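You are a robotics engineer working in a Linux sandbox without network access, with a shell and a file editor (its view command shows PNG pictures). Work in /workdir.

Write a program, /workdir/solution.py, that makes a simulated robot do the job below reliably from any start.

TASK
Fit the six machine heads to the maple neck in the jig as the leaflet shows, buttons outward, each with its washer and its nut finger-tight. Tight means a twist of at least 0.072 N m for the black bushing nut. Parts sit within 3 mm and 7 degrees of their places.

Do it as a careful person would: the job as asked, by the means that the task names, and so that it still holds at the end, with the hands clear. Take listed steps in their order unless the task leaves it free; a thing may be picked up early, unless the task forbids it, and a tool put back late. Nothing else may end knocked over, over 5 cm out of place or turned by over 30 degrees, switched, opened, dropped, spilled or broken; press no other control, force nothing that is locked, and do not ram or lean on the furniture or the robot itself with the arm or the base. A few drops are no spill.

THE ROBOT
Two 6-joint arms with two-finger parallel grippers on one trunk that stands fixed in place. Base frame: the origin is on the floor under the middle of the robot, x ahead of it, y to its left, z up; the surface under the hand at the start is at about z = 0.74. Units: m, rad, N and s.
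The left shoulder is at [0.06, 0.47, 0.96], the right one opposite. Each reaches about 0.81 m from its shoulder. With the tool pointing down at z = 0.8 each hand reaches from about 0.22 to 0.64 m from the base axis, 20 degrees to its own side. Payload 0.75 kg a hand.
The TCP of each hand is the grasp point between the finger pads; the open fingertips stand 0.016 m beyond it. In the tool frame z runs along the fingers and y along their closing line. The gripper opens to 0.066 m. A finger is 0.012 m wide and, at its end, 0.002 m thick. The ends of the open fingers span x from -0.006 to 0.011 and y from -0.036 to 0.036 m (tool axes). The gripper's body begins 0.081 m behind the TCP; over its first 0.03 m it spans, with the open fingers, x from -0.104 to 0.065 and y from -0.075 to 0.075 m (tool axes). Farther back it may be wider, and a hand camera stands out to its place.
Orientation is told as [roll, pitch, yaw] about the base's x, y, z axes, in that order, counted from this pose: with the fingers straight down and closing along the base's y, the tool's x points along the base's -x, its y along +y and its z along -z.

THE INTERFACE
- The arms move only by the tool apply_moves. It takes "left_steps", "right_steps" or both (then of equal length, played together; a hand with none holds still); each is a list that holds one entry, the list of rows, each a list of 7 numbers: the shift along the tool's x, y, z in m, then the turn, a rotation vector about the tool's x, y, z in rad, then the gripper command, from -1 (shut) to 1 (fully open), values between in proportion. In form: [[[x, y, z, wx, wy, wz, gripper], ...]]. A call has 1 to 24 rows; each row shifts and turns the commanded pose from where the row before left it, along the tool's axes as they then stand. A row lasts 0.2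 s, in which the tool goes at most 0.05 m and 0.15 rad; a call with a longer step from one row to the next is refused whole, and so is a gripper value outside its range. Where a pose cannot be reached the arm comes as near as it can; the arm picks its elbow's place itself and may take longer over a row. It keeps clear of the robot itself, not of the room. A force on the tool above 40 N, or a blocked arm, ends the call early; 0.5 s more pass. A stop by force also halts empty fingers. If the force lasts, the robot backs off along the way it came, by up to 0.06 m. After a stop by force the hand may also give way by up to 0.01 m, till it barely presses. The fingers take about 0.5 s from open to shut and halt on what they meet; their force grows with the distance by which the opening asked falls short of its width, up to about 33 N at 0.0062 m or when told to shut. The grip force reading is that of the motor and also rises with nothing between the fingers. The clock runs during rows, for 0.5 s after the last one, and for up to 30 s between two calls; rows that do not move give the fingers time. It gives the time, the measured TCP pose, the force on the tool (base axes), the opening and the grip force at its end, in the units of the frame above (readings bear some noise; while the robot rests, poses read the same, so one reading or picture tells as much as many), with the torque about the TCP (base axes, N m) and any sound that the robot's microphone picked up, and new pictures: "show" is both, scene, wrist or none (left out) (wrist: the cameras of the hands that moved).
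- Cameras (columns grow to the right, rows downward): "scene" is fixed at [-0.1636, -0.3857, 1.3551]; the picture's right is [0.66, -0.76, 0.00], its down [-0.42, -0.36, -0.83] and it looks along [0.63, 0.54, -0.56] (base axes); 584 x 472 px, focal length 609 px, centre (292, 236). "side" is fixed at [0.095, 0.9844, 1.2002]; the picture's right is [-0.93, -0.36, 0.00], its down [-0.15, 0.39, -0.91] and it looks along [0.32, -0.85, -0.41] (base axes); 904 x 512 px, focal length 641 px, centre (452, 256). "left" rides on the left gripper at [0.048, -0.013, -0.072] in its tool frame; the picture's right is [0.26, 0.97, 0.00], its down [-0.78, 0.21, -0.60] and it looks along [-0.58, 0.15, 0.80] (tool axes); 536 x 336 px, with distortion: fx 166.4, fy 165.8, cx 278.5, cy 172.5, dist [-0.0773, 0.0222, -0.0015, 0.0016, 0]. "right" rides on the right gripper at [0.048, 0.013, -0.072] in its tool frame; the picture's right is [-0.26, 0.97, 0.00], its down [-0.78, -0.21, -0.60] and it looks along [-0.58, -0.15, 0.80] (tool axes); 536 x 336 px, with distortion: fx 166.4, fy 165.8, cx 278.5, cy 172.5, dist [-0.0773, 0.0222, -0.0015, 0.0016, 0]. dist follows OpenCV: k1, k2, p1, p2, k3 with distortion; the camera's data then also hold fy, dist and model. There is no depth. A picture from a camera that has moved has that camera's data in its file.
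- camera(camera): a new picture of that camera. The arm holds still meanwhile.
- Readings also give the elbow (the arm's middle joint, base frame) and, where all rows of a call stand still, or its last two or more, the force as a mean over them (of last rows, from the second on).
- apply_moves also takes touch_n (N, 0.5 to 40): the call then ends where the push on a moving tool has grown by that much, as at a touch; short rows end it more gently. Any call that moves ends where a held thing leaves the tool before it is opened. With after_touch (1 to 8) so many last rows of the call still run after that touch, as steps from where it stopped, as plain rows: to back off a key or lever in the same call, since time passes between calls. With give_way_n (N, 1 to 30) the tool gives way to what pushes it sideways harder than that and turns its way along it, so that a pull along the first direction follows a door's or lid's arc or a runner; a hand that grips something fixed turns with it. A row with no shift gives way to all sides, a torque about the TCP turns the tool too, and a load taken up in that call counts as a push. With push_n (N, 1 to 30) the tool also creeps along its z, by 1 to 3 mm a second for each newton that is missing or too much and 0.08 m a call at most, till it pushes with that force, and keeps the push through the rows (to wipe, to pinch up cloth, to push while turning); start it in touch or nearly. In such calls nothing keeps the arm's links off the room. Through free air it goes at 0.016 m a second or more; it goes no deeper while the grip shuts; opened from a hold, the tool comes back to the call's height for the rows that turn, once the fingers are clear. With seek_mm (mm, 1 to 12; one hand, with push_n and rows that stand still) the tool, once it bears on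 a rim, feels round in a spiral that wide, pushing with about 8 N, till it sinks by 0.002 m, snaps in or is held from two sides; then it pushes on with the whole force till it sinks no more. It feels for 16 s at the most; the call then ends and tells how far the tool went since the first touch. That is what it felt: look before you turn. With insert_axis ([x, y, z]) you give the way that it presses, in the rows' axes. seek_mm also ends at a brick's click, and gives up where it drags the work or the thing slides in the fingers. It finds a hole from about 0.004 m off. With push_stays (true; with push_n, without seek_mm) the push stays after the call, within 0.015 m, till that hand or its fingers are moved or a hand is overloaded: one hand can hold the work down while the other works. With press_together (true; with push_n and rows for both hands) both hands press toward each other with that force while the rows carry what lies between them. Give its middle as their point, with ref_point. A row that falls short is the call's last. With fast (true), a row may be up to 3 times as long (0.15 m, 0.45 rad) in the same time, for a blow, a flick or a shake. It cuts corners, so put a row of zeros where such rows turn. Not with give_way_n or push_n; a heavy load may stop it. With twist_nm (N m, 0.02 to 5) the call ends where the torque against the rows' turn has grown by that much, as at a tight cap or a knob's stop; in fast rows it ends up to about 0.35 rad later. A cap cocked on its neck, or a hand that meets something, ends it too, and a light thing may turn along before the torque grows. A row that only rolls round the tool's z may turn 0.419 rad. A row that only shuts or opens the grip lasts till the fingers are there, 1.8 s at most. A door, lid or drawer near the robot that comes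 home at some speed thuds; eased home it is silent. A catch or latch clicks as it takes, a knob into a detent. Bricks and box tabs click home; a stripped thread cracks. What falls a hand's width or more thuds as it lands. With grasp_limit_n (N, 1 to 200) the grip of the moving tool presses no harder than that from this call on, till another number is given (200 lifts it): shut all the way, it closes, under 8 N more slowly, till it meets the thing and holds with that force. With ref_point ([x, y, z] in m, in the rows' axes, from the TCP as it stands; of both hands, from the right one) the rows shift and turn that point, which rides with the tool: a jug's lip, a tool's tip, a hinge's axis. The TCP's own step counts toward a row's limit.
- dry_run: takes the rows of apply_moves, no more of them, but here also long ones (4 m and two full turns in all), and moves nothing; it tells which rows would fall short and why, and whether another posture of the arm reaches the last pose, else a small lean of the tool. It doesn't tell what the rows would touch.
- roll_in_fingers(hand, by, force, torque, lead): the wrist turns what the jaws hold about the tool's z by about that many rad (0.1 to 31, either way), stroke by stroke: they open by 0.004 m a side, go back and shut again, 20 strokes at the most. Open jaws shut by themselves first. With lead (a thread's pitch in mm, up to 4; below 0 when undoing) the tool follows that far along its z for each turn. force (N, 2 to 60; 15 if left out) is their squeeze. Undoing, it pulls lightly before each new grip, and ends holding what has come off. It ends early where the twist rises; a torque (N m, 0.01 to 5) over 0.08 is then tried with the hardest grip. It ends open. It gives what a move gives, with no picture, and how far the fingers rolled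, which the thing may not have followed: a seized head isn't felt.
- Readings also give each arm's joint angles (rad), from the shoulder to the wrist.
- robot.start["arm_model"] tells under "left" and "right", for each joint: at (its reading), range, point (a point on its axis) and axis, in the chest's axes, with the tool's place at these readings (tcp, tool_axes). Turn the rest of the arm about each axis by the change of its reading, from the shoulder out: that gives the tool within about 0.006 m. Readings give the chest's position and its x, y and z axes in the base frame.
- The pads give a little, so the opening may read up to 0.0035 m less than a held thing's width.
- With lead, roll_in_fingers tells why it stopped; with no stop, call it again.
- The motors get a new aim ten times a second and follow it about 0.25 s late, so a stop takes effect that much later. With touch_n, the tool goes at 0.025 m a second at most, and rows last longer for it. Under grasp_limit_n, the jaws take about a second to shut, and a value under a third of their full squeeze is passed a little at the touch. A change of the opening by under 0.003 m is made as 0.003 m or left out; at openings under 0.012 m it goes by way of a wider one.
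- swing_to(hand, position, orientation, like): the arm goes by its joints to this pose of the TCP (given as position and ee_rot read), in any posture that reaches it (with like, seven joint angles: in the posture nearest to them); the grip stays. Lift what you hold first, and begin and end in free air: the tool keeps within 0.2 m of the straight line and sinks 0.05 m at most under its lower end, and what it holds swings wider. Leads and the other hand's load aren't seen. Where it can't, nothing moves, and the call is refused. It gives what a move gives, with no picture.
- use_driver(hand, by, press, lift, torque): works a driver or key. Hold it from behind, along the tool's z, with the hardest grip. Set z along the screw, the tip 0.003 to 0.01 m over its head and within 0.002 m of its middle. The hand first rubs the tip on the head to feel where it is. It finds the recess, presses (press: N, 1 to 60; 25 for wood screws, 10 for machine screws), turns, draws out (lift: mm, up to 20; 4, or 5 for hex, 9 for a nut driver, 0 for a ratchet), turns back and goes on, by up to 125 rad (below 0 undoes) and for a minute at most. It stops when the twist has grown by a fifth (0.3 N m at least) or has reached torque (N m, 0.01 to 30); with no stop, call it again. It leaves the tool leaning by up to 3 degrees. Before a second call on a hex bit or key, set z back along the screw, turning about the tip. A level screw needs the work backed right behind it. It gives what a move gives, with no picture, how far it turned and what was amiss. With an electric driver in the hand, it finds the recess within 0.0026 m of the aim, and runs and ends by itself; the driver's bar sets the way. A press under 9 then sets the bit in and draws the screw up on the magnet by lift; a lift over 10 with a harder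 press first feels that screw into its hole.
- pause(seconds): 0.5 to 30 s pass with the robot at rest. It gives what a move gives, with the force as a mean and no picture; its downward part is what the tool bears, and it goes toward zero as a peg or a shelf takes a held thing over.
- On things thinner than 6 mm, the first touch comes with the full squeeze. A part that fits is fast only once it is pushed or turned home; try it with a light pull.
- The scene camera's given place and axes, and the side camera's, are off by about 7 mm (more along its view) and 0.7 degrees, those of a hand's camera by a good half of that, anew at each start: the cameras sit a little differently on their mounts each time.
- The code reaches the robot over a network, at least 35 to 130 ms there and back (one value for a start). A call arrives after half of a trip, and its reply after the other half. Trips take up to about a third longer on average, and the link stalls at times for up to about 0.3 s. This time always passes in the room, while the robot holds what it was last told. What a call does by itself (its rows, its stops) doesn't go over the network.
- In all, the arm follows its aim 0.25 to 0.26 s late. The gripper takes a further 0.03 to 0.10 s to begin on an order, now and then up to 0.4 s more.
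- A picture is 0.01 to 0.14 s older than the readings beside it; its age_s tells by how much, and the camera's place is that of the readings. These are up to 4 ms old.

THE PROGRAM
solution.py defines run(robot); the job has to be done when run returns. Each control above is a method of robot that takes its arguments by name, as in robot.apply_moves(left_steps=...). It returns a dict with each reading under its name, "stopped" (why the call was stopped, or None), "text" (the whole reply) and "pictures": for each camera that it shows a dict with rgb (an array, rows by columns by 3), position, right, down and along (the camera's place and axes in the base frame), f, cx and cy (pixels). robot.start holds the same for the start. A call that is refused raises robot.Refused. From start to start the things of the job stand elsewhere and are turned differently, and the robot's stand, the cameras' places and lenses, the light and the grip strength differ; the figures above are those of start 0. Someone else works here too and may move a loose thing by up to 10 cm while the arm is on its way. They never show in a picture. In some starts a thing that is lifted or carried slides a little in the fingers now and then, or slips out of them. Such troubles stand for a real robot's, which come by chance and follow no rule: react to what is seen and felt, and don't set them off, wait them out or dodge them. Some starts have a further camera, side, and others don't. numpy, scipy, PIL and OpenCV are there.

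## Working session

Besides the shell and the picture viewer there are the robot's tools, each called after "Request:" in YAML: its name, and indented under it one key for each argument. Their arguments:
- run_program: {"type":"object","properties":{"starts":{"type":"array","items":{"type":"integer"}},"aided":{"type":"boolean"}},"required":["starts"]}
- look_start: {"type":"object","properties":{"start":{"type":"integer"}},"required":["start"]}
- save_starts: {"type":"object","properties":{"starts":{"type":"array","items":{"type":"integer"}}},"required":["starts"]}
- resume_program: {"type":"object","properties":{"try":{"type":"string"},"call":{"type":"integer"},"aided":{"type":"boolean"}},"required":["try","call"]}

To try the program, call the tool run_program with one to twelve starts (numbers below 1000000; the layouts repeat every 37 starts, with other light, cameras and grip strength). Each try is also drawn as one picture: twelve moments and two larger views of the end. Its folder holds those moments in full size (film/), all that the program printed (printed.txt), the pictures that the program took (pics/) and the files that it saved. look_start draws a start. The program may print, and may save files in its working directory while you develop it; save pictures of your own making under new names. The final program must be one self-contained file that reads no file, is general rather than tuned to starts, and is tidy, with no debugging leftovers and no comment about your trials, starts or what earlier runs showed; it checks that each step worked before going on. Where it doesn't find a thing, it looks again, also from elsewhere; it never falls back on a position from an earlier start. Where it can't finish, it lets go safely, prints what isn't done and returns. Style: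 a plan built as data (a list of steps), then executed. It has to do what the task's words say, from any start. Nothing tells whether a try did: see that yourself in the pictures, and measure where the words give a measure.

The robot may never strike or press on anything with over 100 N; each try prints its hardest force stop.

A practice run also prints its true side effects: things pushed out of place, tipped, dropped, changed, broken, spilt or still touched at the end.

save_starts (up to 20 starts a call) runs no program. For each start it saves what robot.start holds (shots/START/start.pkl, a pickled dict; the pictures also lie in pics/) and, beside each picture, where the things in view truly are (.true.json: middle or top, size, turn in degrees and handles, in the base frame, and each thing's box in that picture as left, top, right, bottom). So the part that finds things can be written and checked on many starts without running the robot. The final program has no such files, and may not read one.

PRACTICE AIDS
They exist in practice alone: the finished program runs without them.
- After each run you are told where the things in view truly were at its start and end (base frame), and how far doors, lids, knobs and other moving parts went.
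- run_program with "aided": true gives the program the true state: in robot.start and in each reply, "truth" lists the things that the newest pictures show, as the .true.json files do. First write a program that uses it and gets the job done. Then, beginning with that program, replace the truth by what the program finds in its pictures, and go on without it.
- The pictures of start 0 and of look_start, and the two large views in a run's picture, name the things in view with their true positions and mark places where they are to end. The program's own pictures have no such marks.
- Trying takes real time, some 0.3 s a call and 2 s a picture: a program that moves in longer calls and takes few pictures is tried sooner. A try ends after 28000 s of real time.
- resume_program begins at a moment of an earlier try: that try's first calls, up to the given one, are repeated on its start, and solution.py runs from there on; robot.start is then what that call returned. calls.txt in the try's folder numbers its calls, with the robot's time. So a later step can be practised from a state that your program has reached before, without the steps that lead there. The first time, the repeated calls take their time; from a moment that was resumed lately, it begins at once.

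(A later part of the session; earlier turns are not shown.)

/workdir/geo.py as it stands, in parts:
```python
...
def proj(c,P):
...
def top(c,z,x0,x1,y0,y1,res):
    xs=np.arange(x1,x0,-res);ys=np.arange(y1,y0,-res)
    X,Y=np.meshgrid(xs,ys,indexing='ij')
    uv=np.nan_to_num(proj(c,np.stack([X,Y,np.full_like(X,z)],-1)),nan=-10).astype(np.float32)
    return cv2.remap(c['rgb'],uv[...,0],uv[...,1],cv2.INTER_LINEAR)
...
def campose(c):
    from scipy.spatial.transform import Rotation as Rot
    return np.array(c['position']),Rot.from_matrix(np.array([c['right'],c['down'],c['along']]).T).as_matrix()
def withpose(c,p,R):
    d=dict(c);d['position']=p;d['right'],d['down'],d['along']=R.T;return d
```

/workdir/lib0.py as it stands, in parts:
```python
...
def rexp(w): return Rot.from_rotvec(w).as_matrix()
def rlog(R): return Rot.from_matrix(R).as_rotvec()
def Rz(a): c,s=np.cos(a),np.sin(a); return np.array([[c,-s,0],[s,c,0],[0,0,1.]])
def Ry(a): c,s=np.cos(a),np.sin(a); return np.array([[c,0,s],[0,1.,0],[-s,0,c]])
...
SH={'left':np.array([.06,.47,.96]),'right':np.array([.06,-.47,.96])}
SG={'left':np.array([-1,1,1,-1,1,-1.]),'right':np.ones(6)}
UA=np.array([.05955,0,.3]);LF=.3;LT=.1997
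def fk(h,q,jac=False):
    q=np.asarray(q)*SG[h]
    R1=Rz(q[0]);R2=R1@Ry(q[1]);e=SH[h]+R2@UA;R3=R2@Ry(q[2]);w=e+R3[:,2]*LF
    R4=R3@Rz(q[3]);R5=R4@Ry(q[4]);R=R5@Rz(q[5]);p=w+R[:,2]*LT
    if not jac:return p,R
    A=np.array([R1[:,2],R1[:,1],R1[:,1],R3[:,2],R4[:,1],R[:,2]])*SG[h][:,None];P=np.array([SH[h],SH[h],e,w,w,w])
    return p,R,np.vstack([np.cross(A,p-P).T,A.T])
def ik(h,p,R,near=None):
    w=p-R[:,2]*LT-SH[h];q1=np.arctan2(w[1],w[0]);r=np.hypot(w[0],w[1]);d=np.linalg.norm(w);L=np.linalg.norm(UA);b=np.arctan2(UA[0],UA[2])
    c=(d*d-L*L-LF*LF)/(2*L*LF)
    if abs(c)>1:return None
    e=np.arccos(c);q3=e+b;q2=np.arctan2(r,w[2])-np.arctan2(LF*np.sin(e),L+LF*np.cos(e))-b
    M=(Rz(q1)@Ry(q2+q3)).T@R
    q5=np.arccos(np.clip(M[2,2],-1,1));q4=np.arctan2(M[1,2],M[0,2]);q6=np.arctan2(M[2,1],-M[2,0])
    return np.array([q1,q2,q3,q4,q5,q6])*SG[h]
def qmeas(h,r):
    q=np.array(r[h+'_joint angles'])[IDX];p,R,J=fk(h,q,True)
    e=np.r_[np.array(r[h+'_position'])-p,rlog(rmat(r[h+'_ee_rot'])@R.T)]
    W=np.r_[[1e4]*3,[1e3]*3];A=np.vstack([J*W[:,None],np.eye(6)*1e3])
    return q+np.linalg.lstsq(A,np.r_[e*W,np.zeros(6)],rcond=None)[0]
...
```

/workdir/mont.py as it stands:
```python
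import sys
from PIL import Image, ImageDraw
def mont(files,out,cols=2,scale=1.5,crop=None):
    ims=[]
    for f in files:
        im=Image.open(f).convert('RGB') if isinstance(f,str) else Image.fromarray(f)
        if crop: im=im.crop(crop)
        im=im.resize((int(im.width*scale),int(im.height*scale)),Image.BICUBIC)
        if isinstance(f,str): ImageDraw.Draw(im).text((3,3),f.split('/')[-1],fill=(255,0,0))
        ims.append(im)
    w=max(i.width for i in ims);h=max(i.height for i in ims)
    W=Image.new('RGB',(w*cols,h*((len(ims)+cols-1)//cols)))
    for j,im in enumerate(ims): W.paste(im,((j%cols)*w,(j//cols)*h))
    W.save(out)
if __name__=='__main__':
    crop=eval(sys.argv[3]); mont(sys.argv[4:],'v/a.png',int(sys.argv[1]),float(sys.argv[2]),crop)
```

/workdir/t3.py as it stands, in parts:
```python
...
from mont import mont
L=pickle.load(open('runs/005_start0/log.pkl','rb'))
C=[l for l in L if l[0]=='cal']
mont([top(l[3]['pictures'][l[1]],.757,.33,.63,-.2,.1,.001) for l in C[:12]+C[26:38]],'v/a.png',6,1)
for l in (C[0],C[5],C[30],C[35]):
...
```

View /workdir/v/a.png

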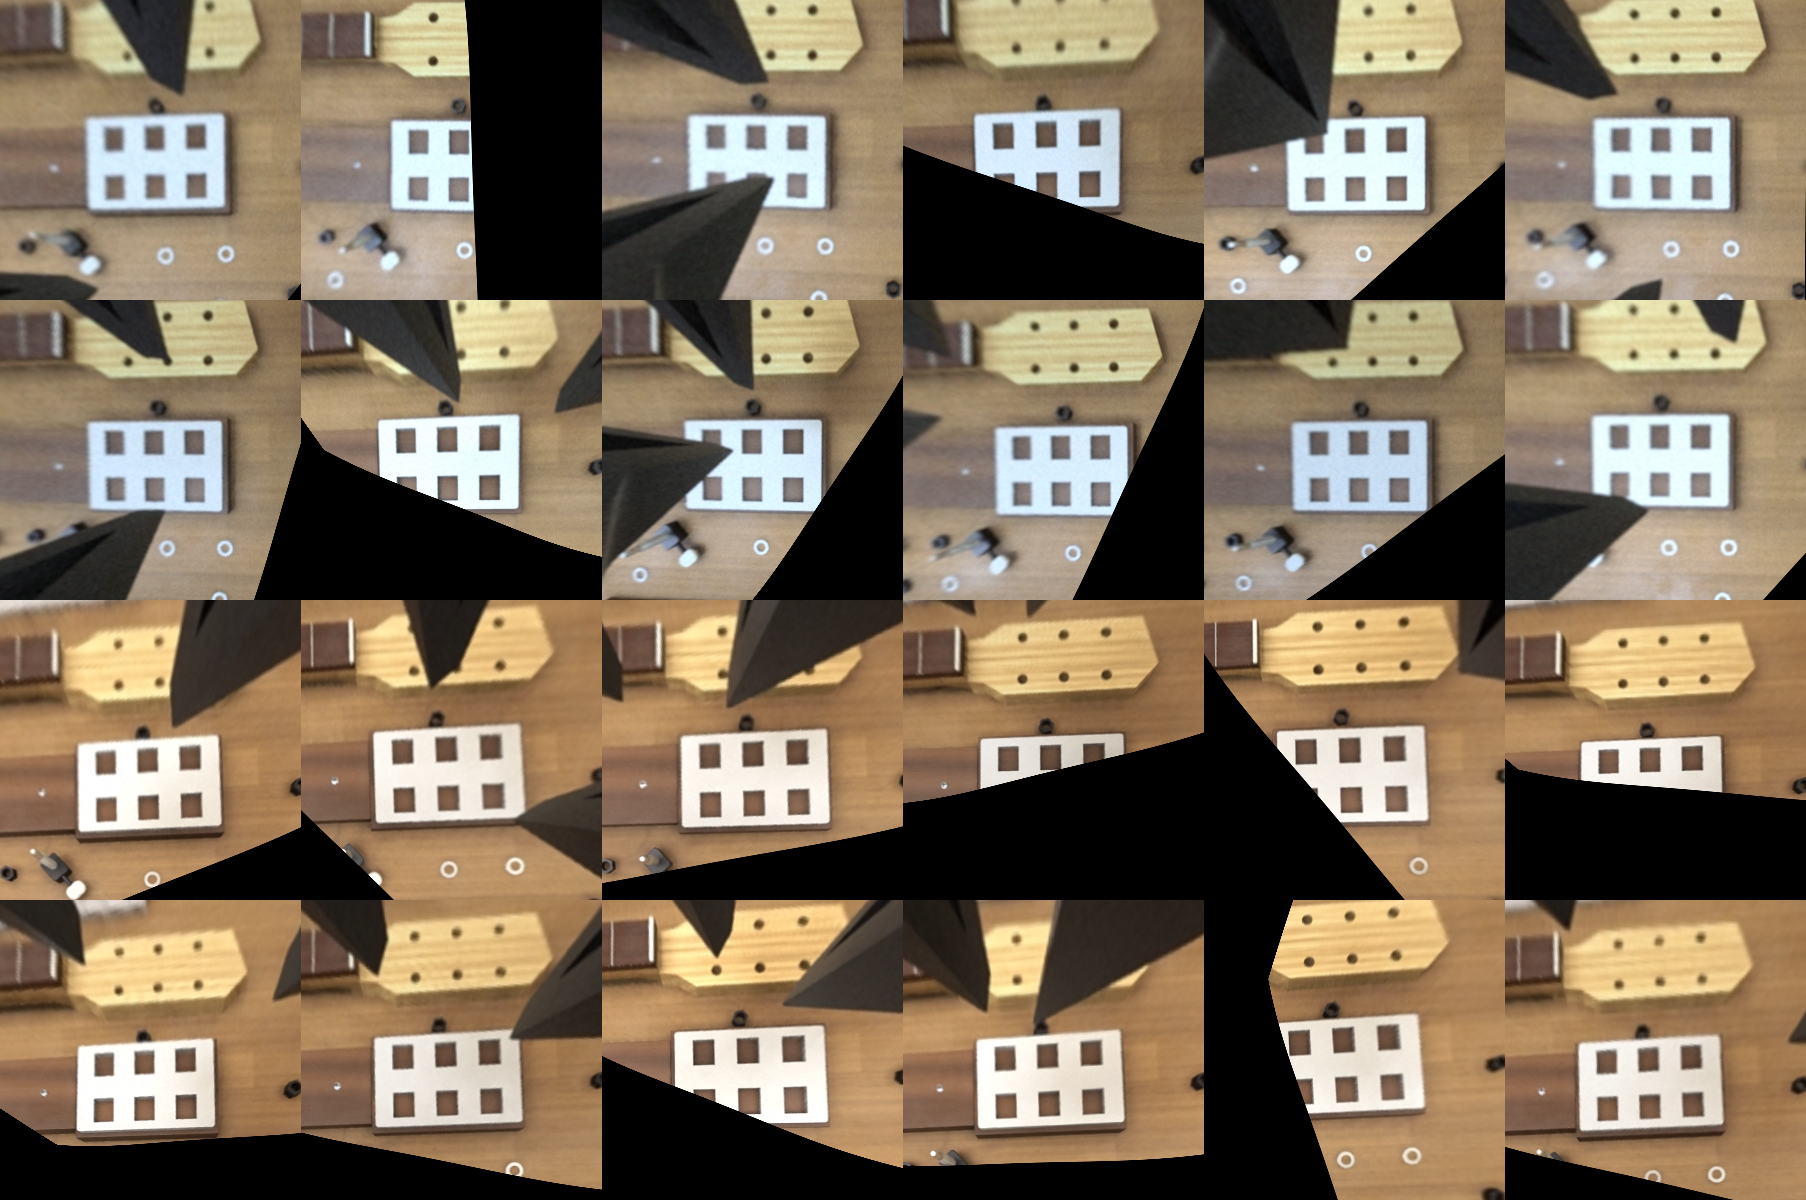

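```bash
cd /workdir; cat > t4.py <<'E'
from lib0 import *
from geo import *
from mont import mont
from scipy.ndimage import map_coordinates, gaussian_filter1d
from scipy.optimize import least_squares
def rect(cx,cy,wx,wy,n,m,sign):
    P=[];N=[]
    for s in(-1,1):
        for t in np.linspace(-1,1,n): P.append([cx+s*wx/2,cy+t*(wy/2-m),0]);N.append([s*sign,0,0])
        for t in np.linspace(-1,1,n): P.append([cx+t*(wx/2-m),cy+s*wy/2,0]);N.append([0,s*sign,0])
    return P,N
def model(g):
    px,py,wx,wy,W,Ln,oy=g
    P,N=rect(0,oy,W,Ln,24,.007,1)
    for a in(-.5,.5):
        for b in(-1,0,1):
            p,n=rect(a*px,b*py,wx,wy,6,.003,-1);P+=p;N+=n
    return np.array(P),np.array(N,float)
def edges(c,img,P,N,W):
    T=np.cross(N,[0,0,1.]);u=proj(c,P);t=proj(c,P+T*1e-4)-u;n=np.c_[t[:,1],-t[:,0]];n/=np.linalg.norm(n,axis=1)[:,None]
    n*=np.sign(((proj(c,P+N*1e-4)-u)*n).sum(1))[:,None]
    s=np.arange(-W-2,W+2.01,.25);X=np.nan_to_num(u[:,None]+s[None,:,None]*n[:,None],nan=-9)
    v=map_coordinates(img,[X[...,1],X[...,0]],order=1,cval=np.nan)
    gr=-gaussian_filter1d(v,2.5,axis=1,order=1)*4;ok=np.isfinite(gr).all(1);gr=np.nan_to_num(gr)
    k=gr[:,8:-8].argmax(1)+8;i=np.arange(len(P));a,b,cc=gr[i,k-1],gr[i,k],gr[i,k+1]
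    ds=s[k]+.25*np.clip(.5*(a-cc)/np.minimum(a-2*b+cc,-1e-9),-1,1)
    ins=v[i,k-8];out=v[i,k+8];wh=np.nanpercentile(ins,80)
    ok&=(b>=a)&(b>=cc)&(ins>.75*wh)&(out<.7*ins)&(out>.2*wh)
    return u+ds[:,None]*n,n,ok
def pert(c,x):
    p,R=campose(c);return withpose(c,p+x[:3],rexp(x[3:6])@R)
def fitplate(c,g,org):
    P,N=model(g);P=P+org;img=c['rgb'][...,2].astype(float)
    for W in(7,5,3,2,2):
        u,n,ok=edges(c,img,P,N,W)
        if ok.sum()<40:return None
        f=lambda x:np.r_[((proj(pert(c,x),P[ok])-u[ok])*n[ok]).sum(1)+x[6],x[3:6]*(30 if W>4 else 1)]
        r=least_squares(f,np.zeros(7),loss='cauchy',f_scale=W/5);c=pert(c,r.x)
    return c,u,n,ok,r
if __name__=='__main__':
    L=pickle.load(open('runs/005_start0/log.pkl','rb'))
    C=[l for l in L if 'pictures' in l[3] and l[1] in l[3]['pictures']]
    g=np.array([.047,.041,.022,.0195,.092,.137,0]);org=np.array([.467,-.055,.757])
    F=[]
    for l in C:
        c=l[3]['pictures'][l[1]];im=top(c,.757,.33,.63,-.2,.1,.001)[...,2].astype(np.float32)
        T=np.zeros((106,150),np.float32);T[7:99,6:143]=1
        for a in(-23.5,23.5):
            for b in(-41,0,41): T[int(53+a-11):int(53+a+11),75+b-10:75+b+10]=0
        m=cv2.matchTemplate(np.maximum(im,70),T,cv2.TM_CCOEFF_NORMED)[90:140,50:110];_,v,_,k=cv2.minMaxLoc(m)
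        o=np.array([.63-(k[1]+90+53)*.001,.1-(k[0]+50+75)*.001,.757])
        r=fitplate(pert(c,np.r_[org-o,0,0,0]),g,org)
        if r is None or r[3].sum()<130: continue
        F.append([l,*r])
    for it in range(3):
        def f(x):
            gg=np.r_[x[0],g[1],x[1:6]];P=model(gg)[0]+org;o=[]
            for i,(l,c,u,n,ok,r) in enumerate(F):
                y=x[6+7*i:13+7*i];o.append(((proj(pert(c,y),P[ok])-u[ok])*n[ok]).sum(1)+y[6])
            return np.concatenate(o)
        from scipy.sparse import lil_matrix
        ns=[F_[4].sum() for F_ in F];S=lil_matrix((sum(ns),6+7*len(F)));S[:,:6]=1;k=0
        for i,m in enumerate(ns): S[k:k+m,6+7*i:13+7*i]=1;k+=m
        r=least_squares(f,np.r_[g[0],g[2:],np.zeros(7*len(F))],jac_sparsity=S,loss='cauchy',f_scale=.3,x_scale='jac',max_nfev=30)
        g=np.r_[r.x[0],g[1],r.x[1:6]];print(len(F),np.round(g*1000,2).tolist(),np.median(abs(r.fun)),np.median(r.x[12::7]))
        for i,F_ in enumerate(F): F_[1:]=fitplate(pert(F_[1],r.x[6+7*i:]),g,org)
    pickle.dump((g,org,F),open('v/F.pkl','wb'))
    for l,c,u,n,ok,r in F[::2]:
        p,R=campose(c);p0,Ra=campose(l[3]['pictures'][l[1]])
        print(l[0],l[1],ok.sum(),'%.2f'%np.median(abs(r.fun)),(p-p0)*1000,np.degrees(rlog(R@Ra.T)))
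E
python3 t4.py
```

```text
85 [47.05, 41.0, 22.18, 19.56, 91.39, 136.99, -0.01] 0.23784956026551876 -0.0681476099134008
85 [47.05, 41.0, 22.22, 19.57, 91.16, 136.99, -0.01] 0.2964117504203636 -0.013487090421150112
85 [47.21, 41.0, 22.72, 19.61, 90.47, 137.09, -0.04] 0.18024861842551998 -0.11565926533602053
cal right 239 0.11 [ 4.5 -7.3 -8.1] [ 2.4  0.9 -0.3]
cal right 197 0.14 [ 8.9 -7.9 -6.8] [1.9 2.3 0.8]
cal right 219 0.21 [ 4.1 -9.6 -5.1] [ 2.1  0.6 -0.2]
cal right 240 0.19 [ 7.3 -7.3 -3.8] [1.9 1.4 0.1]
cal right 208 0.21 [  7.6 -12.3  -5.3] [3.  1.8 0.5]
cal right 240 0.22 [ 5.2 -7.  -1.7] [ 1.6  0.7 -0.1]
cal right 184 0.24 [  0.8 -13.9  -4.8] [ 2.5 -0.2  0.2]
cal right 184 0.19 [  8.7 -10.1  -3.5] [ 2.1  1.2 -0.1]
cal right 207 0.16 [  9.1 -12.5  -6.7] [ 1.7  1.3 -0.7]
cal right 238 0.18 [ -0.5 -10.2  -7.8] [ 2.   0.4 -0.1]
cal right 221 0.20 [ 6.9 -6.7 -0.8] [ 1.5  0.5 -0.3]
cal right 240 0.20 [ 6.7 -6.8 -3.3] [1.8 1.2 0. ]
cal right 211 0.18 [  3.1 -14.4  -5.8] [3.1 0.9 0.3]
tan right 216 0.23 [  5.6 -10.9  -3.6] [ 2.2  0.8 -0.6]
tan right 225 0.21 [  5.7 -11.1  -3.9] [ 2.4  0.7 -0.5]
tan right 214 0.21 [  5.7 -11.   -3.7] [ 2.3  0.8 -0.6]
tan right 228 0.23 [  5.8 -11.   -4. ] [ 2.4  0.7 -0.5]
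tan right 209 0.24 [  5.3 -10.6  -3.7] [ 2.2  0.7 -0.7]
tan right 225 0.23 [  5.4 -10.8  -3.6] [ 2.3  0.7 -0.6]
rad right 216 0.23 [  5.  -10.7  -3.8] [ 2.2  0.6 -0.6]
rad right 227 0.22 [  5.  -11.   -3.8] [ 2.2  0.6 -0.5]
rad right 224 0.21 [  5.3 -11.   -3.9] [ 2.3  0.7 -0.6]
rad right 225 0.22 [  5.8 -11.   -3.9] [ 2.3  0.7 -0.6]
rad right 216 0.21 [  5.6 -10.8  -3.8] [ 2.3  0.7 -0.7]
rad right 222 0.22 [  5.1 -10.8  -4.1] [ 2.3  0.6 -0.6]
z right 225 0.25 [  5.5 -11.1  -4.1] [ 2.4  0.7 -0.5]
z right 220 0.21 [  5.5 -11.   -3.8] [ 2.3  0.7 -0.6]
z right 207 0.21 [  5.3 -10.8  -3.6] [ 2.2  0.7 -0.7]
z right 222 0.21 [  5.6 -10.8  -3.7] [ 2.3  0.7 -0.6]
z right 226 0.23 [  5.3 -10.9  -4.2] [ 2.3  0.6 -0.5]
z right 234 0.26 [  5.1 -10.7  -4.1] [ 2.3  0.6 -0.5]
cal left 238 0.16 [  6.6 -22.2 -14.2] [ 3.  -3.2 -1.3]
cal left 184 0.18 [  5.2 -24.2 -11.9] [ 3.4 -2.9 -1.1]
cal left 227 0.17 [ 10.6 -18.5 -14. ] [ 2.9 -3.4 -1.2]
cal left 230 0.18 [ 13.2 -17.1 -12.6] [ 2.9 -3.1 -1.3]
cal left 230 0.15 [ 12.5 -18.4 -14. ] [ 2.6 -3.4 -1.2]
cal left 238 0.17 [  5.4 -18.9 -15.7] [ 2.4 -3.4 -0.8]
cal left 239 0.17 [ -1.2 -25.1 -10.1] [ 3.1 -2.7 -1.7]
cal left 240 0.20 [ -0.1 -24.4  -8.2] [ 3.4 -1.3 -1.4]
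cal left 237 0.17 [  1.3 -25.8  -9.1] [ 3.  -2.4 -2.1]
cal left 213 0.25 [  0.8 -25.9  -6.8] [ 3.4 -2.1 -2.1]
cal left 237 0.19 [  1.9 -24.2 -12.5] [ 2.9 -3.2 -1.6]
cal left 233 0.20 [ 14.  -14.4 -13.3] [ 2.8 -3.  -0.9]
```

```bash
cd /workdir; cat > t5.py <<'E'
from t4 import *
g,org,F=pickle.load(open('v/F.pkl','rb'))
P,N=model(g);P=P+org
ims=[]
A=sorted(F,key=lambda f:f[1]['position'][2])
for l,c,u,n,ok,r in [[a for a in A if a[0][1]==h and a[3+1].sum()>200 and a[0][0]=='cal'][0] for h in('left','right')]:
    k=4;im=cv2.resize(c['rgb'],None,fx=k,fy=k,interpolation=cv2.INTER_CUBIC)
    v=proj(c,P)
    for a,b,o in zip(v,u,ok):
        if o: cv2.circle(im,tuple(np.round((b+.5)*k-.5).astype(int)),1,(255,0,0),-1);cv2.circle(im,tuple(np.round((a+.5)*k-.5).astype(int)),1,(0,160,0),-1)
    m=(v.mean(0)*k).astype(int);ims.append(im[max(0,m[1]-350):m[1]+350,max(0,m[0]-450):m[0]+450])
mont(ims,'v/a.png',2,1)
E
python3 t5.py
```

```text
(no output)
```

View /workdir/v/a.png

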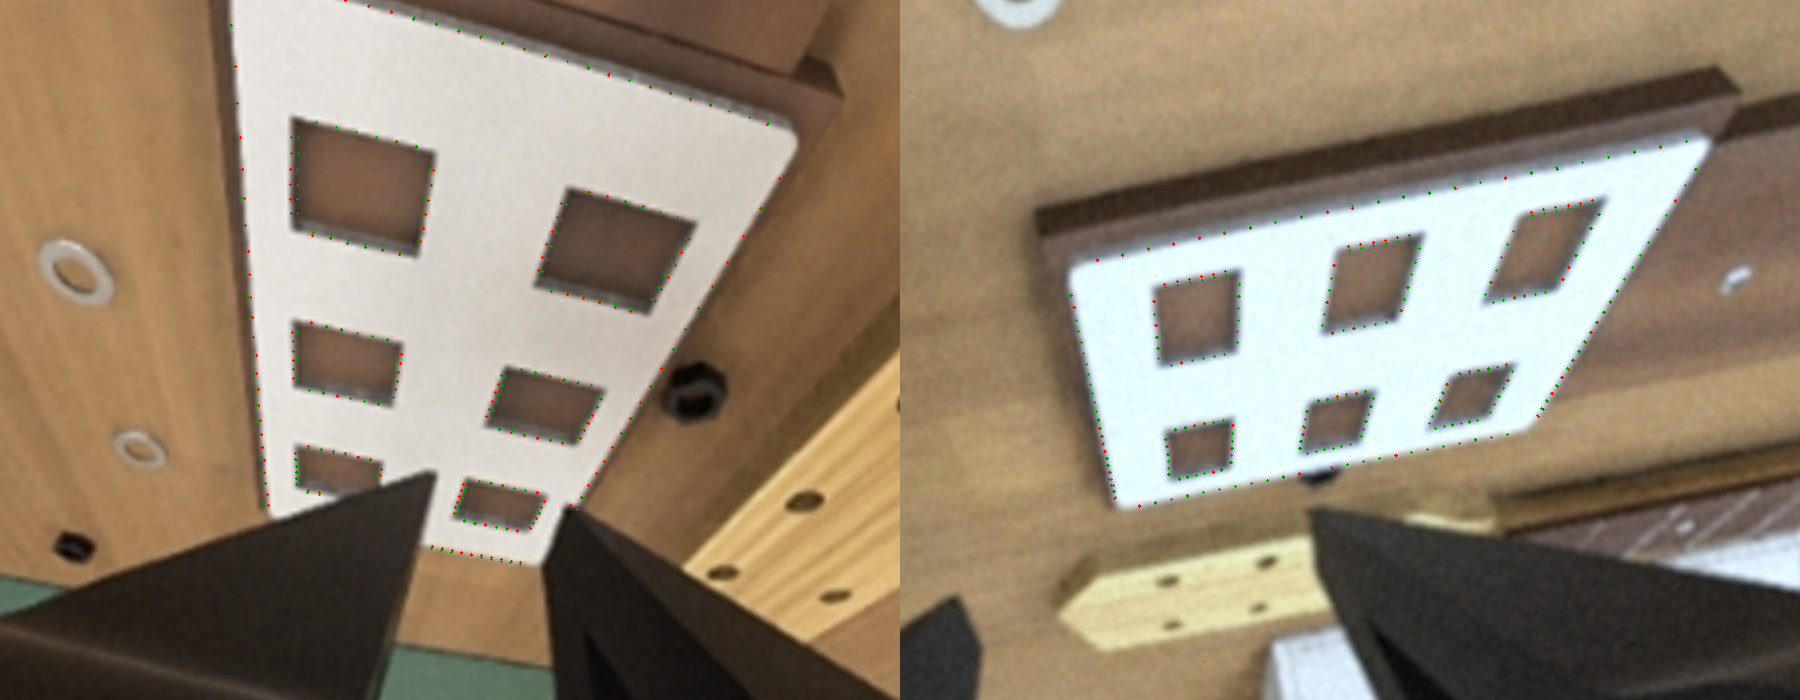

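```bash
cd /workdir; cat > t6.py <<'E'
from t4 import *
g,org,F=pickle.load(open('v/F.pkl','rb'))
F=[f for f in F if f[0][0]=='cal']
def intr(c,k):
    d=dict(c);d['f']=c['f']+k[0];d['fy']=c['fy']+k[1];d['cx']=c['cx']+k[2];d['cy']=c['cy']+k[3];d['dist']=c['dist']+np.r_[k[4],k[5],0,0,0];return d
for free in(0,1):
  for it in range(4):
    ng=6+12*free;n=ng+7*len(F);H=np.zeros((n,n));b=np.zeros(n);rs=[]
    for i,(l,c,u,nn,ok,r) in enumerate(F):
        def f(x):
            gg=g+np.r_[x[0],0,x[1:6]];P=model(gg)[0]+org;cc=c
            if free: cc=intr(c,x[6:12] if l[1]=='left' else x[12:18])
            return ((proj(pert(cc,x[ng:]),P[ok])-u[ok])*nn[ok]).sum(1)+x[-1]+r.x[6]
        e=f(np.zeros(ng+7));J=np.array([(f(d*1e-6)-e)/1e-6 for d in np.eye(ng+7)]).T;w=1/(1+(e/.4)**2);rs.append(e)
        ix=np.r_[:ng,ng+7*i:ng+7*i+7];H[np.ix_(ix,ix)]+=J.T@(J*w[:,None]);b[ix]-=J.T@(w*e)
    x=np.linalg.solve(H,b);g=g+np.r_[x[0],0,x[1:6]]
    for i,f_ in enumerate(F):
        c=f_[1]
        if free:c=intr(c,x[6:12] if f_[0][1]=='left' else x[12:18])
        f_[1:]=fitplate(pert(c,x[ng+7*i:]),g,org)
    print(free,np.round(g*1000,2).tolist(),'%.3f'%np.median(abs(np.concatenate(rs))),np.median([f[5].x[6] for f in F]))
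  if free:
    for c in(F[0][1],F[-1][1]):print(c['f'],c['fy'],c['cx'],c['cy'],c['dist'].tolist())
  else: pickle.dump((g,org,F),open('v/F2.pkl','wb'))
E
python3 t6.py
```

```text
0 [46.92, 41.0, 24.24, 20.37, 88.16, 136.8, 0.02] 0.183 0.22226085323771974
0 [46.9, 41.0, 24.35, 20.44, 87.96, 136.76, 0.02] 0.067 0.2567655657768263
0 [46.9, 41.0, 24.36, 20.45, 87.94, 136.76, 0.02] 0.065 0.2617130825147713
0 [46.9, 41.0, 24.36, 20.45, 87.94, 136.76, 0.02] 0.065 0.2621863855039471
1 [46.9, 41.0, 24.34, 20.42, 87.98, 136.8, -0.0] 0.065 0.2511256182213716
1 [46.9, 41.0, 24.34, 20.42, 87.98, 136.8, -0.01] 0.064 0.25012943006483856
1 [46.9, 41.0, 24.34, 20.42, 87.98, 136.8, -0.01] 0.064 0.2500038032215874
1 [46.9, 41.0, 24.34, 20.42, 87.98, 136.8, -0.01] 0.064 0.24999058563577814
166.3034027990467 165.42375053988934 278.0070527946275 172.5308458170403 [-0.07749110103295226, 0.021904198039897273, -0.0015, 0.0016, 0.0]
166.04170127608398 165.09462140216667 277.95719226304317 172.16126003195836 [-0.07652891699960178, 0.021597278976982204, -0.0015, 0.0016, 0.0]
```

```bash
cd /workdir; cat > t7.py <<'E'
from t4 import *
g0,org,F=pickle.load(open('v/F2.pkl','rb'))
g=np.array([.048,.042,.025,.021,.090,.140,0])
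G=[]
for l,c,u,n,ok,r in F:
    c=dict(c);c['cx']-=.5;c['cy']-=.5;c['position']=(c['position']-org)*42/41
    c,u,n,ok,r=fitplate(c,g,np.zeros(3));G.append((l,c,u,n,ok,r))
pickle.dump(G,open('v/G.pkl','wb'))
print(np.median(abs(np.concatenate([x[5].fun for x in G]))))
E
python3 t7.py; cat > t8.py <<'E'
from t4 import *
G=pickle.load(open('v/G.pkl','rb'))
def camnom(h):
    s=1 if h=='left' else -1
    a=np.array([-.5765,.1532*s,.8026]);r=np.array([.2568*s,.9665,0]);a/=np.linalg.norm(a);r-=a*(r@a);r/=np.linalg.norm(r)
    return np.array([.048,-.013*s,-.072]),np.array([r,np.cross(a,r),a]).T
def grav(h,q):
    p,R,J=fk(h,q,True);w=p-R[:,2]*LT;qq=q*SG[h];e=SH[h]+Rz(qq[0])@Ry(qq[1])@UA
    A=J[3:].T;P=[SH[h],SH[h],e,w,w,w];M=[(.8,(SH[h]+e)*.5+.2*(e-SH[h]),1),(.73,(e+w)/2,2),(.95,w+R[:,2]*.09+R[:,0]*.005,5)]
    return np.array([sum(np.cross(c-P[j],[0,0,-9.81*m])@A[j] for m,c,k in M if k>=j) for j in range(6)])
D=[]
for l,c,u,n,ok,r in G:
    h=l[1];q=qmeas(h,l[3]);D.append((h,q,grav(h,q),campose(c),campose(l[3]['pictures'][h]),l))
for mode in('off','flex','flex+camrd','flex+base'):
    def f(x,pr=False):
        o=[]
        for h,q,t,(p,R),(pc,Rc),l in D:
            y=x[4:28] if h=='left' else x[28:52]
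            dq=y[:6]+(y[12:18]*t if 'flex' in mode else 0)
            pt,Rt=fk(h,q+dq);cp,cR=camnom(h)
            if 'camrd' in mode: p0,Ra=fk(h,q);cp=Ra.T@(pc-p0);cR=Ra.T@Rc
            pp=pt+Rt@(cp+y[6:9]);RR=Rt@rexp(y[9:12])@cR
            if 'base' in mode: B=rexp(y[21:24]);pp=SH[h]+B@(pp-SH[h])+y[18:21];RR=B@RR
            Y=Rz(x[3]);pl=Y.T@(pp-x[:3]);Rl=Y.T@RR
            dR=Rl@R.T;e=np.r_[(pl-dR@p)*1000,rlog(dR)*200];o.append(e)
            if pr:print(h,e)
        return np.r_[np.concatenate(o),x[4:]*np.tile(np.r_[[10]*6,[100]*3,[50]*3,[10]*6,[50]*6],2)]
    r=least_squares(f,np.r_[.467,-.055,.757,np.zeros(49)]);E=r.fun[:-48].reshape(-1,6)
    print(mode,'rms',np.round(E.std(0),2).tolist(),'jig',np.round(r.x[:4]*1000,1).tolist())
    for y in(r.x[4:28],r.x[28:]):print('   off',y[:6]*1000,'cam',y[6:12]*1000,'flex',y[12:18]*1000,'base',y[18:]*1000)
print(np.array([d[2] for d in D]).mean(0),np.array([d[2] for d in D]).std(0))
E
python3 t8.py
```

```text
0.06300104461116893
off rms [0.26, 0.39, 0.45, 0.46, 0.35, 0.25] jig [463.5, -40.5, 756.0, 4.5]
   off [  7.4   3.2  -5.9 -46.9  16.7 -11.5] cam [-5.4 -2.8 10.  -4.5  2.4  1.3] flex [ 0. -0. -0. -0.  0. -0.] base [-0.  0. -0.  0. -0.  0.]
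   off [-12.4  -1.9  -6.7  57.1  -9.5 -30. ] cam [ 0.8 -2.8  4.9 -5.6  7.  -0.6] flex [0. 0. 0. 0. 0. 0.] base [0. 0. 0. 0. 0. 0.]
flex rms [0.27, 0.32, 0.45, 0.42, 0.34, 0.26] jig [463.1, -40.7, 755.7, 4.6]
   off [  8.1   5.2   1.8 -46.8  17.6 -10.9] cam [-5.3 -2.9 10.  -4.7  2.1  1.3] flex [-0.  -0.2 -1.8  1.4 -8.   0.3] base [ 0.  0.  0. -0. -0.  0.]
   off [-12.4  -5.9 -16.2  57.5 -10.7 -30.3] cam [ 0.9 -2.8  5.4 -5.4  6.8 -0.6] flex [ 0.   0.2  3.4  2.3  0.6 -0.3] base [0. 0. 0. 0. 0. 0.]
flex+camrd rms [0.29, 0.34, 0.44, 0.43, 0.35, 0.25] jig [463.5, -39.8, 755.7, 5.3]
   off [  5.8   3.4   3.4 -47.4  18.2 -12. ] cam [-5.5 -2.9 10.3 -4.1  2.7  0.8] flex [-0.  -0.  -2.2  1.4 -8.2 -0.6] base [ 0. -0.  0. -0.  0. -0.]
   off [-11.9  -7.  -12.6  57.6 -11.4 -29.7] cam [ 0.5 -2.7  5.8 -6.1  7.1 -1.1] flex [0.  0.3 2.7 3.  0.4 0.1] base [0. 0. 0. 0. 0. 0.]
flex+base rms [0.18, 0.18, 0.23, 0.25, 0.28, 0.2] jig [462.7, -40.0, 756.7, 7.3]
   off [  7.2   0.6  -2.6 -49.2  18.5  -9.5] cam [-5.6 -3.2  9.  -7.   2.8  1.3] flex [ 0.  -0.2 -1.1 -4.5 -9.7  0.2] base [-0.7  0.5 -0.4  1.6  6.5 -0.3]
   off [ -8.9  -3.7  -9.   49.9  -8.2 -29.4] cam [ 0.7 -2.4  5.3 -1.3  6.2 -0.7] flex [-0.  -0.1  0.9  2.4  1.1 -0.7] base [ 0.7 -0.5  0.4  7.6  9.2 -0.4]
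[ 0.   9.2  3.9  0.   0.1 -0. ] [0.  0.8 0.1 0.2 0.1 0. ]
```

```bash
cd /workdir
cat > t9.py <<'E'
from lib0 import *
L=pickle.load(open('runs/005_start0/log.pkl','rb'))
prev={}
for tag,h,cmd,r in L:
    if tag in('finger',):continue
    q=qmeas(h,r);qc=ik(h,*cmd)
    if h in prev and tag in('cal','') : 
        pp=cmd[0]+(prev[h][0]-cmd[0])*.1;RR=cmd[1]@rexp(.1*rlog(cmd[1].T@prev[h][1]));dq=qc-ik(h,pp,RR)
        print(h[0],np.round(q,2).tolist(),' '.join('%6.1f%s'%(e*1000,'+' if d>.003 else '-' if d<-.003 else 'o') for e,d in zip(qc-q,dq)))
    prev[h]=cmd
E
python3 t9.py | awk 'NR%2==0'
```

```text
l [-1.29, -0.03, 1.47, 0.01, 1.73, -0.92]   11.4-   -5.8+  -23.8-  -14.9o    4.1o    8.4-
l [-1.29, -0.02, 1.46, 0.02, 1.73, 0.64]   11.4o  -13.4o  -15.0o  -16.0o   -1.4o   13.1+
l [-1.29, -0.02, 1.46, 0.02, 1.73, 0.64]   11.1o  -13.2o  -15.0o  -16.8o   -0.5o    9.4o
l [-0.02, -0.17, 1.96, 0.02, 1.35, -0.02]   22.0+   -0.6+    6.7+  -18.3o   -4.0-   22.5+
r [0.71, 0.8, 0.78, -0.07, 1.61, -0.91]    2.7o    0.6+   19.6o   -7.3-   -6.7+    3.9+
r [0.79, 0.67, 1.18, 0.04, 1.13, -0.21]   -2.6-    2.4+    0.2-   -2.5+   -0.4+   -1.9-
r [0.66, 0.74, 1.08, 0.08, 1.26, -0.9]    0.1-    3.5+   -7.9-   -5.3o    2.2-   -1.6+
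r [0.74, 0.97, 0.75, 0.03, 1.38, -0.51]   -1.4-    0.3+    3.3-   -1.6+   -3.5+   -2.0-
r [0.65, 0.57, 1.23, 0.07, 1.1, -0.27]    3.2+   -1.4+   -2.3-   -5.5-   -4.5+    1.6+
r [0.81, 0.9, 0.82, -0.1, 1.21, 0.44]    2.3+   -0.8+   12.4-  -10.1-  -18.8-   10.7+
r [0.77, 0.74, 1.14, 0.11, 0.94, -0.29]    2.4-    2.4+    1.1-   -5.7+  -10.2+   -2.7-
r [1.01, 0.78, 1.05, -0.2, 1.31, 1.54]    1.6+    2.8+    0.4-   -0.9+   -1.9+    5.2+
r [0.84, 0.96, 0.55, -0.17, 1.49, 0.91]   -1.5-   -5.8+   21.3-   -3.1+  -15.4+    4.2+
r [0.76, 0.7, 1.04, -0.02, 1.36, 0.44]   -0.3-    3.2+    1.4-   -4.2+   -1.9+   -2.2-
r [1.04, 0.42, 1.56, -0.41, 0.65, 0.71]    1.2+   -0.4+   -1.6-   -3.6-    4.7+    5.7+
r [0.79, 0.93, 0.82, 0.08, 1.28, -0.55]   -4.8+    4.3+   -2.1-   -5.5-   -6.5+   -1.4+
r [0.81, 0.78, 1.18, -0.0, 1.01, 0.01]   -3.3o  -32.7-   26.6+   -1.3o  -23.2-   -1.6-
l [1.11, 0.8, 0.9, -0.35, 1.33, 1.3]   -1.0+   -5.9+   18.1-   -4.9-  -13.5+    9.4+
l [0.95, 0.89, 0.65, -0.16, 1.47, 0.89]    1.1o  -10.7+   26.6-   -8.8-  -18.1+   10.1+
l [0.87, 0.9, 0.66, 0.11, 1.21, -0.27]   -1.8-   -2.6+    6.4-   -4.7+   -4.8+   -1.1-
l [1.12, 1.08, 0.56, -0.47, 1.19, 1.02]   -0.2+    1.9+   -1.7-   -5.4-   -0.1+    8.6+
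l [0.89, 1.07, 0.51, -0.08, 1.26, 0.28]    2.6-  -27.5+   55.0-    0.2+  -31.4+    0.6-
l [0.84, 0.64, 1.27, 0.49, 0.81, -0.93]    0.5-    2.9+   -4.3-    1.8+    0.0+   -4.3-
l [0.91, 0.63, 1.42, 0.02, 0.65, -0.04]    1.8-  -27.9o   15.4+    1.5+  -11.5-   -3.6-
l [1.02, 0.81, 0.84, -0.13, 1.32, 0.58]    6.3o  -33.3-   16.8+   -4.0-   -9.1o    8.9+
l [1.09, 0.82, 1.0, -0.29, 0.86, 0.59]    2.7+    1.6+    1.6-   -8.1-   -4.8+    8.4+
l [0.88, 1.03, 0.39, 0.07, 1.68, -0.92]    0.9+  -22.4+   51.9-   -7.7-  -28.5+   -0.2+
l [1.15, 0.78, 1.09, -0.56, 0.98, 1.17]    2.7+    1.9+   -0.4-   -5.6-   -0.4+    7.8+
l [1.0, 0.8, 0.77, -0.18, 1.37, 0.76]    1.6+    1.9+    3.2-   -7.8-   -5.2+    3.5+
l [1.06, 1.04, 0.34, -0.19, 1.72, 1.36]    3.8+  -38.4+   81.1-   -4.1o  -46.2+   14.8+
```

```bash
cd /workdir; cat > t10.py <<'E'
from t4 import *
G=pickle.load(open('v/G.pkl','rb'))
def camnom(h):
    s=1 if h=='left' else -1
    a=np.array([-.5765,.1532*s,.8026]);r=np.array([.2568*s,.9665,0]);a/=np.linalg.norm(a);r-=a*(r@a);r/=np.linalg.norm(r)
    return np.array([.048,-.013*s,-.072]),np.array([r,np.cross(a,r),a]).T
mount={'left':np.array([-5.6,-3.2,9,-7,2.8,1.3])*1e-3,'right':np.array([.7,-2.4,5.3,-1.3,6.2,-.7])*1e-3}
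Lz=.025
def verts(g,w,s):
    xn,xf,zt,t0,a,b,wi,to,y0=g
    return np.array([[xn,s*(w/2+y0),zt],[xf,s*(w/2+y0),zt],[xn,s*(w/2+y0+t0),zt],[xf,s*(w/2+y0+t0),zt],
      [xn+a*Lz,s*(w/2+y0+wi*Lz),zt-Lz],[xf-b*Lz,s*(w/2+y0+wi*Lz),zt-Lz],[xn+a*Lz,s*(w/2+y0+t0+to*Lz),zt-Lz],[xf-b*Lz,s*(w/2+y0+t0+to*Lz),zt-Lz]])
def toolcam(c,h,m):
    p,R=camnom(h);return withpose(c,p+m[:3],rexp(m[3:])@R)
def samples(c,V):
    u=proj(c,V);H=cv2.convexHull(u.astype(np.float32),returnPoints=False).ravel();Wt=[];Wd=[]
    for i,j in zip(H,np.roll(H,-1)):
        if i>3 and j>3: continue
        n=int(np.linalg.norm(u[i]-u[j])/1.5)
        for t in np.linspace(0,1,n+2)[1:-1]:
            w=np.zeros(8);w[i]=1-t;w[j]=t;Wt.append(w);d=np.zeros(8);d[i]=-1;d[j]=1;Wd.append(d)
    return np.array(Wt),np.array(Wd),u.mean(0)
def find(c,img,P,T,cen,W):
    u=proj(c,P);t=proj(c,P+T*1e-3)-u;n=np.c_[t[:,1],-t[:,0]];n/=np.linalg.norm(n,axis=1)[:,None];n*=np.sign(((u-cen)*n).sum(1))[:,None]
    s=np.arange(-W-2,W+2.01,.25);X=u[:,None]+s[None,:,None]*n[:,None]
    v=map_coordinates(img,[X[...,1],X[...,0]],order=1,mode='nearest');gr=gaussian_filter1d(v,2.5,axis=1,order=1)*4
    k=gr[:,8:-8].argmax(1)+8;i=np.arange(len(P));a,b,cc=gr[i,k-1],gr[i,k],gr[i,k+1]
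    ds=s[k]+.25*np.clip(.5*(a-cc)/np.minimum(a-2*b+cc,-1e-9),-1,1)
    return u+ds[:,None]*n,n,(b>=a)&(b>=cc)&(v[i,k-8]<75)&(v[i,k+8]-v[i,k-8]>45)
ims=[]
for h in('left','right'):
    g=np.array([.0076,-.0044,.016,.0015,.45,.28,.07,.5,0]);E=[x for x in G if x[0][1]==h]
    for W in(8,6,4,3,2,2,2):
        O=[]
        for l,c,*_ in E:
            c=toolcam(c,h,mount[h]);w=l[3][h+'_gripper_width'];img=c['rgb'].max(2).astype(float)
            for s in(-1,1):
                V=verts(g,w,s);A,B,cen=samples(c,V);u,n,ok=find(c,img,A@V,B@V,cen,W);O.append((c,w,s,A[ok],u[ok],n[ok]))
        f=lambda x:np.concatenate([((proj(c,A@verts(x[:9],w,s))-u)*n).sum(1)+x[9] for c,w,s,A,u,n in O]+[x[9:]*30])
        r=least_squares(f,np.r_[g,0],loss='cauchy',f_scale=W/5,x_scale='jac');g=r.x[:9]
    print(h,np.round(r.x*[1e3,1e3,1e3,1e3,1,1,1,1,1e3,1],3).tolist(),np.median(abs(r.fun)))
    for l,c,*_ in E[2:20:7]:
        c=toolcam(c,h,mount[h]);w=l[3][h+'_gripper_width'];k=4;im=cv2.resize(c['rgb'],None,fx=k,fy=k,interpolation=cv2.INTER_CUBIC)
        for s in(-1,1):
            u=((proj(c,verts(g,w,s))+.5)*k-.5).round().astype(int)
            for i,j in((0,1),(0,2),(0,4),(1,5),(2,6)): cv2.line(im,tuple(u[i]),tuple(u[j]),(255,0,0),1)
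        ims.append(im[400:850,800:1400])
mont(ims,'v/a.png',3,1)
E
python3 t10.py
```

```text
Traceback (most recent call last):
  File "/workdir/t10.py", line 38, in <module>
    V=verts(g,w,s);A,B,cen=samples(c,V);u,n,ok=find(c,img,A@V,B@V,cen,W);O.append((c,w,s,A[ok],u[ok],n[ok]))
                                                          ~^~
ValueError: matmul: Input operand 1 has a mismatch in its core dimension 0, with gufunc signature (n?,k),(k,m?)->(n?,m?) (size 8 is different from 0)
```

View /workdir/v/a.png

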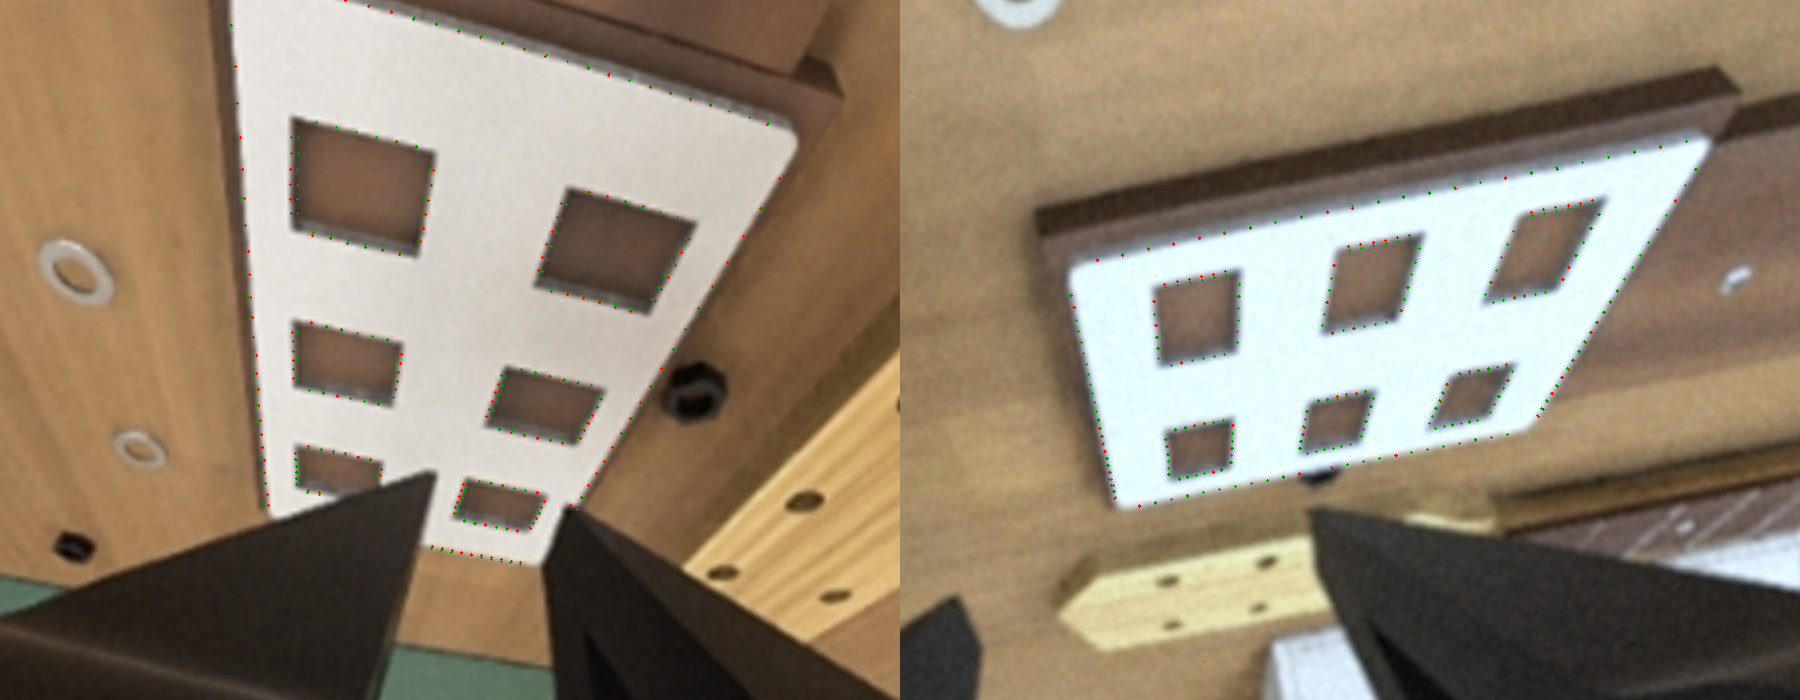

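```bash
cd /workdir; python3 - <<'E'
s=open('t10.py').read()
s=s.replace("+[x[9:]*30])","+[x[9:]*30,(x[:9]-g0)*np.array([1e3,1e3,1e3,3e3,20,20,30,20,2e3])*(3 if W>3 else .5)])").replace("E=[x for x in G if x[0][1]==h]","E=[x for x in G if x[0][1]==h];g0=g.copy()")
s=s.replace("for s in(-1,1):\n                V=verts","if w<.01:continue\n            for s in(-1,1):\n                V=verts")
open('t10.py','w').write(s)
E
python3 t10.py
```

```text
Traceback (most recent call last):
  File "/workdir/t10.py", line 39, in <module>
    V=verts(g,w,s);A,B,cen=samples(c,V);u,n,ok=find(c,img,A@V,B@V,cen,W);O.append((c,w,s,A[ok],u[ok],n[ok]))
                                                          ~^~
ValueError: matmul: Input operand 1 has a mismatch in its core dimension 0, with gufunc signature (n?,k),(k,m?)->(n?,m?) (size 8 is different from 0)
```

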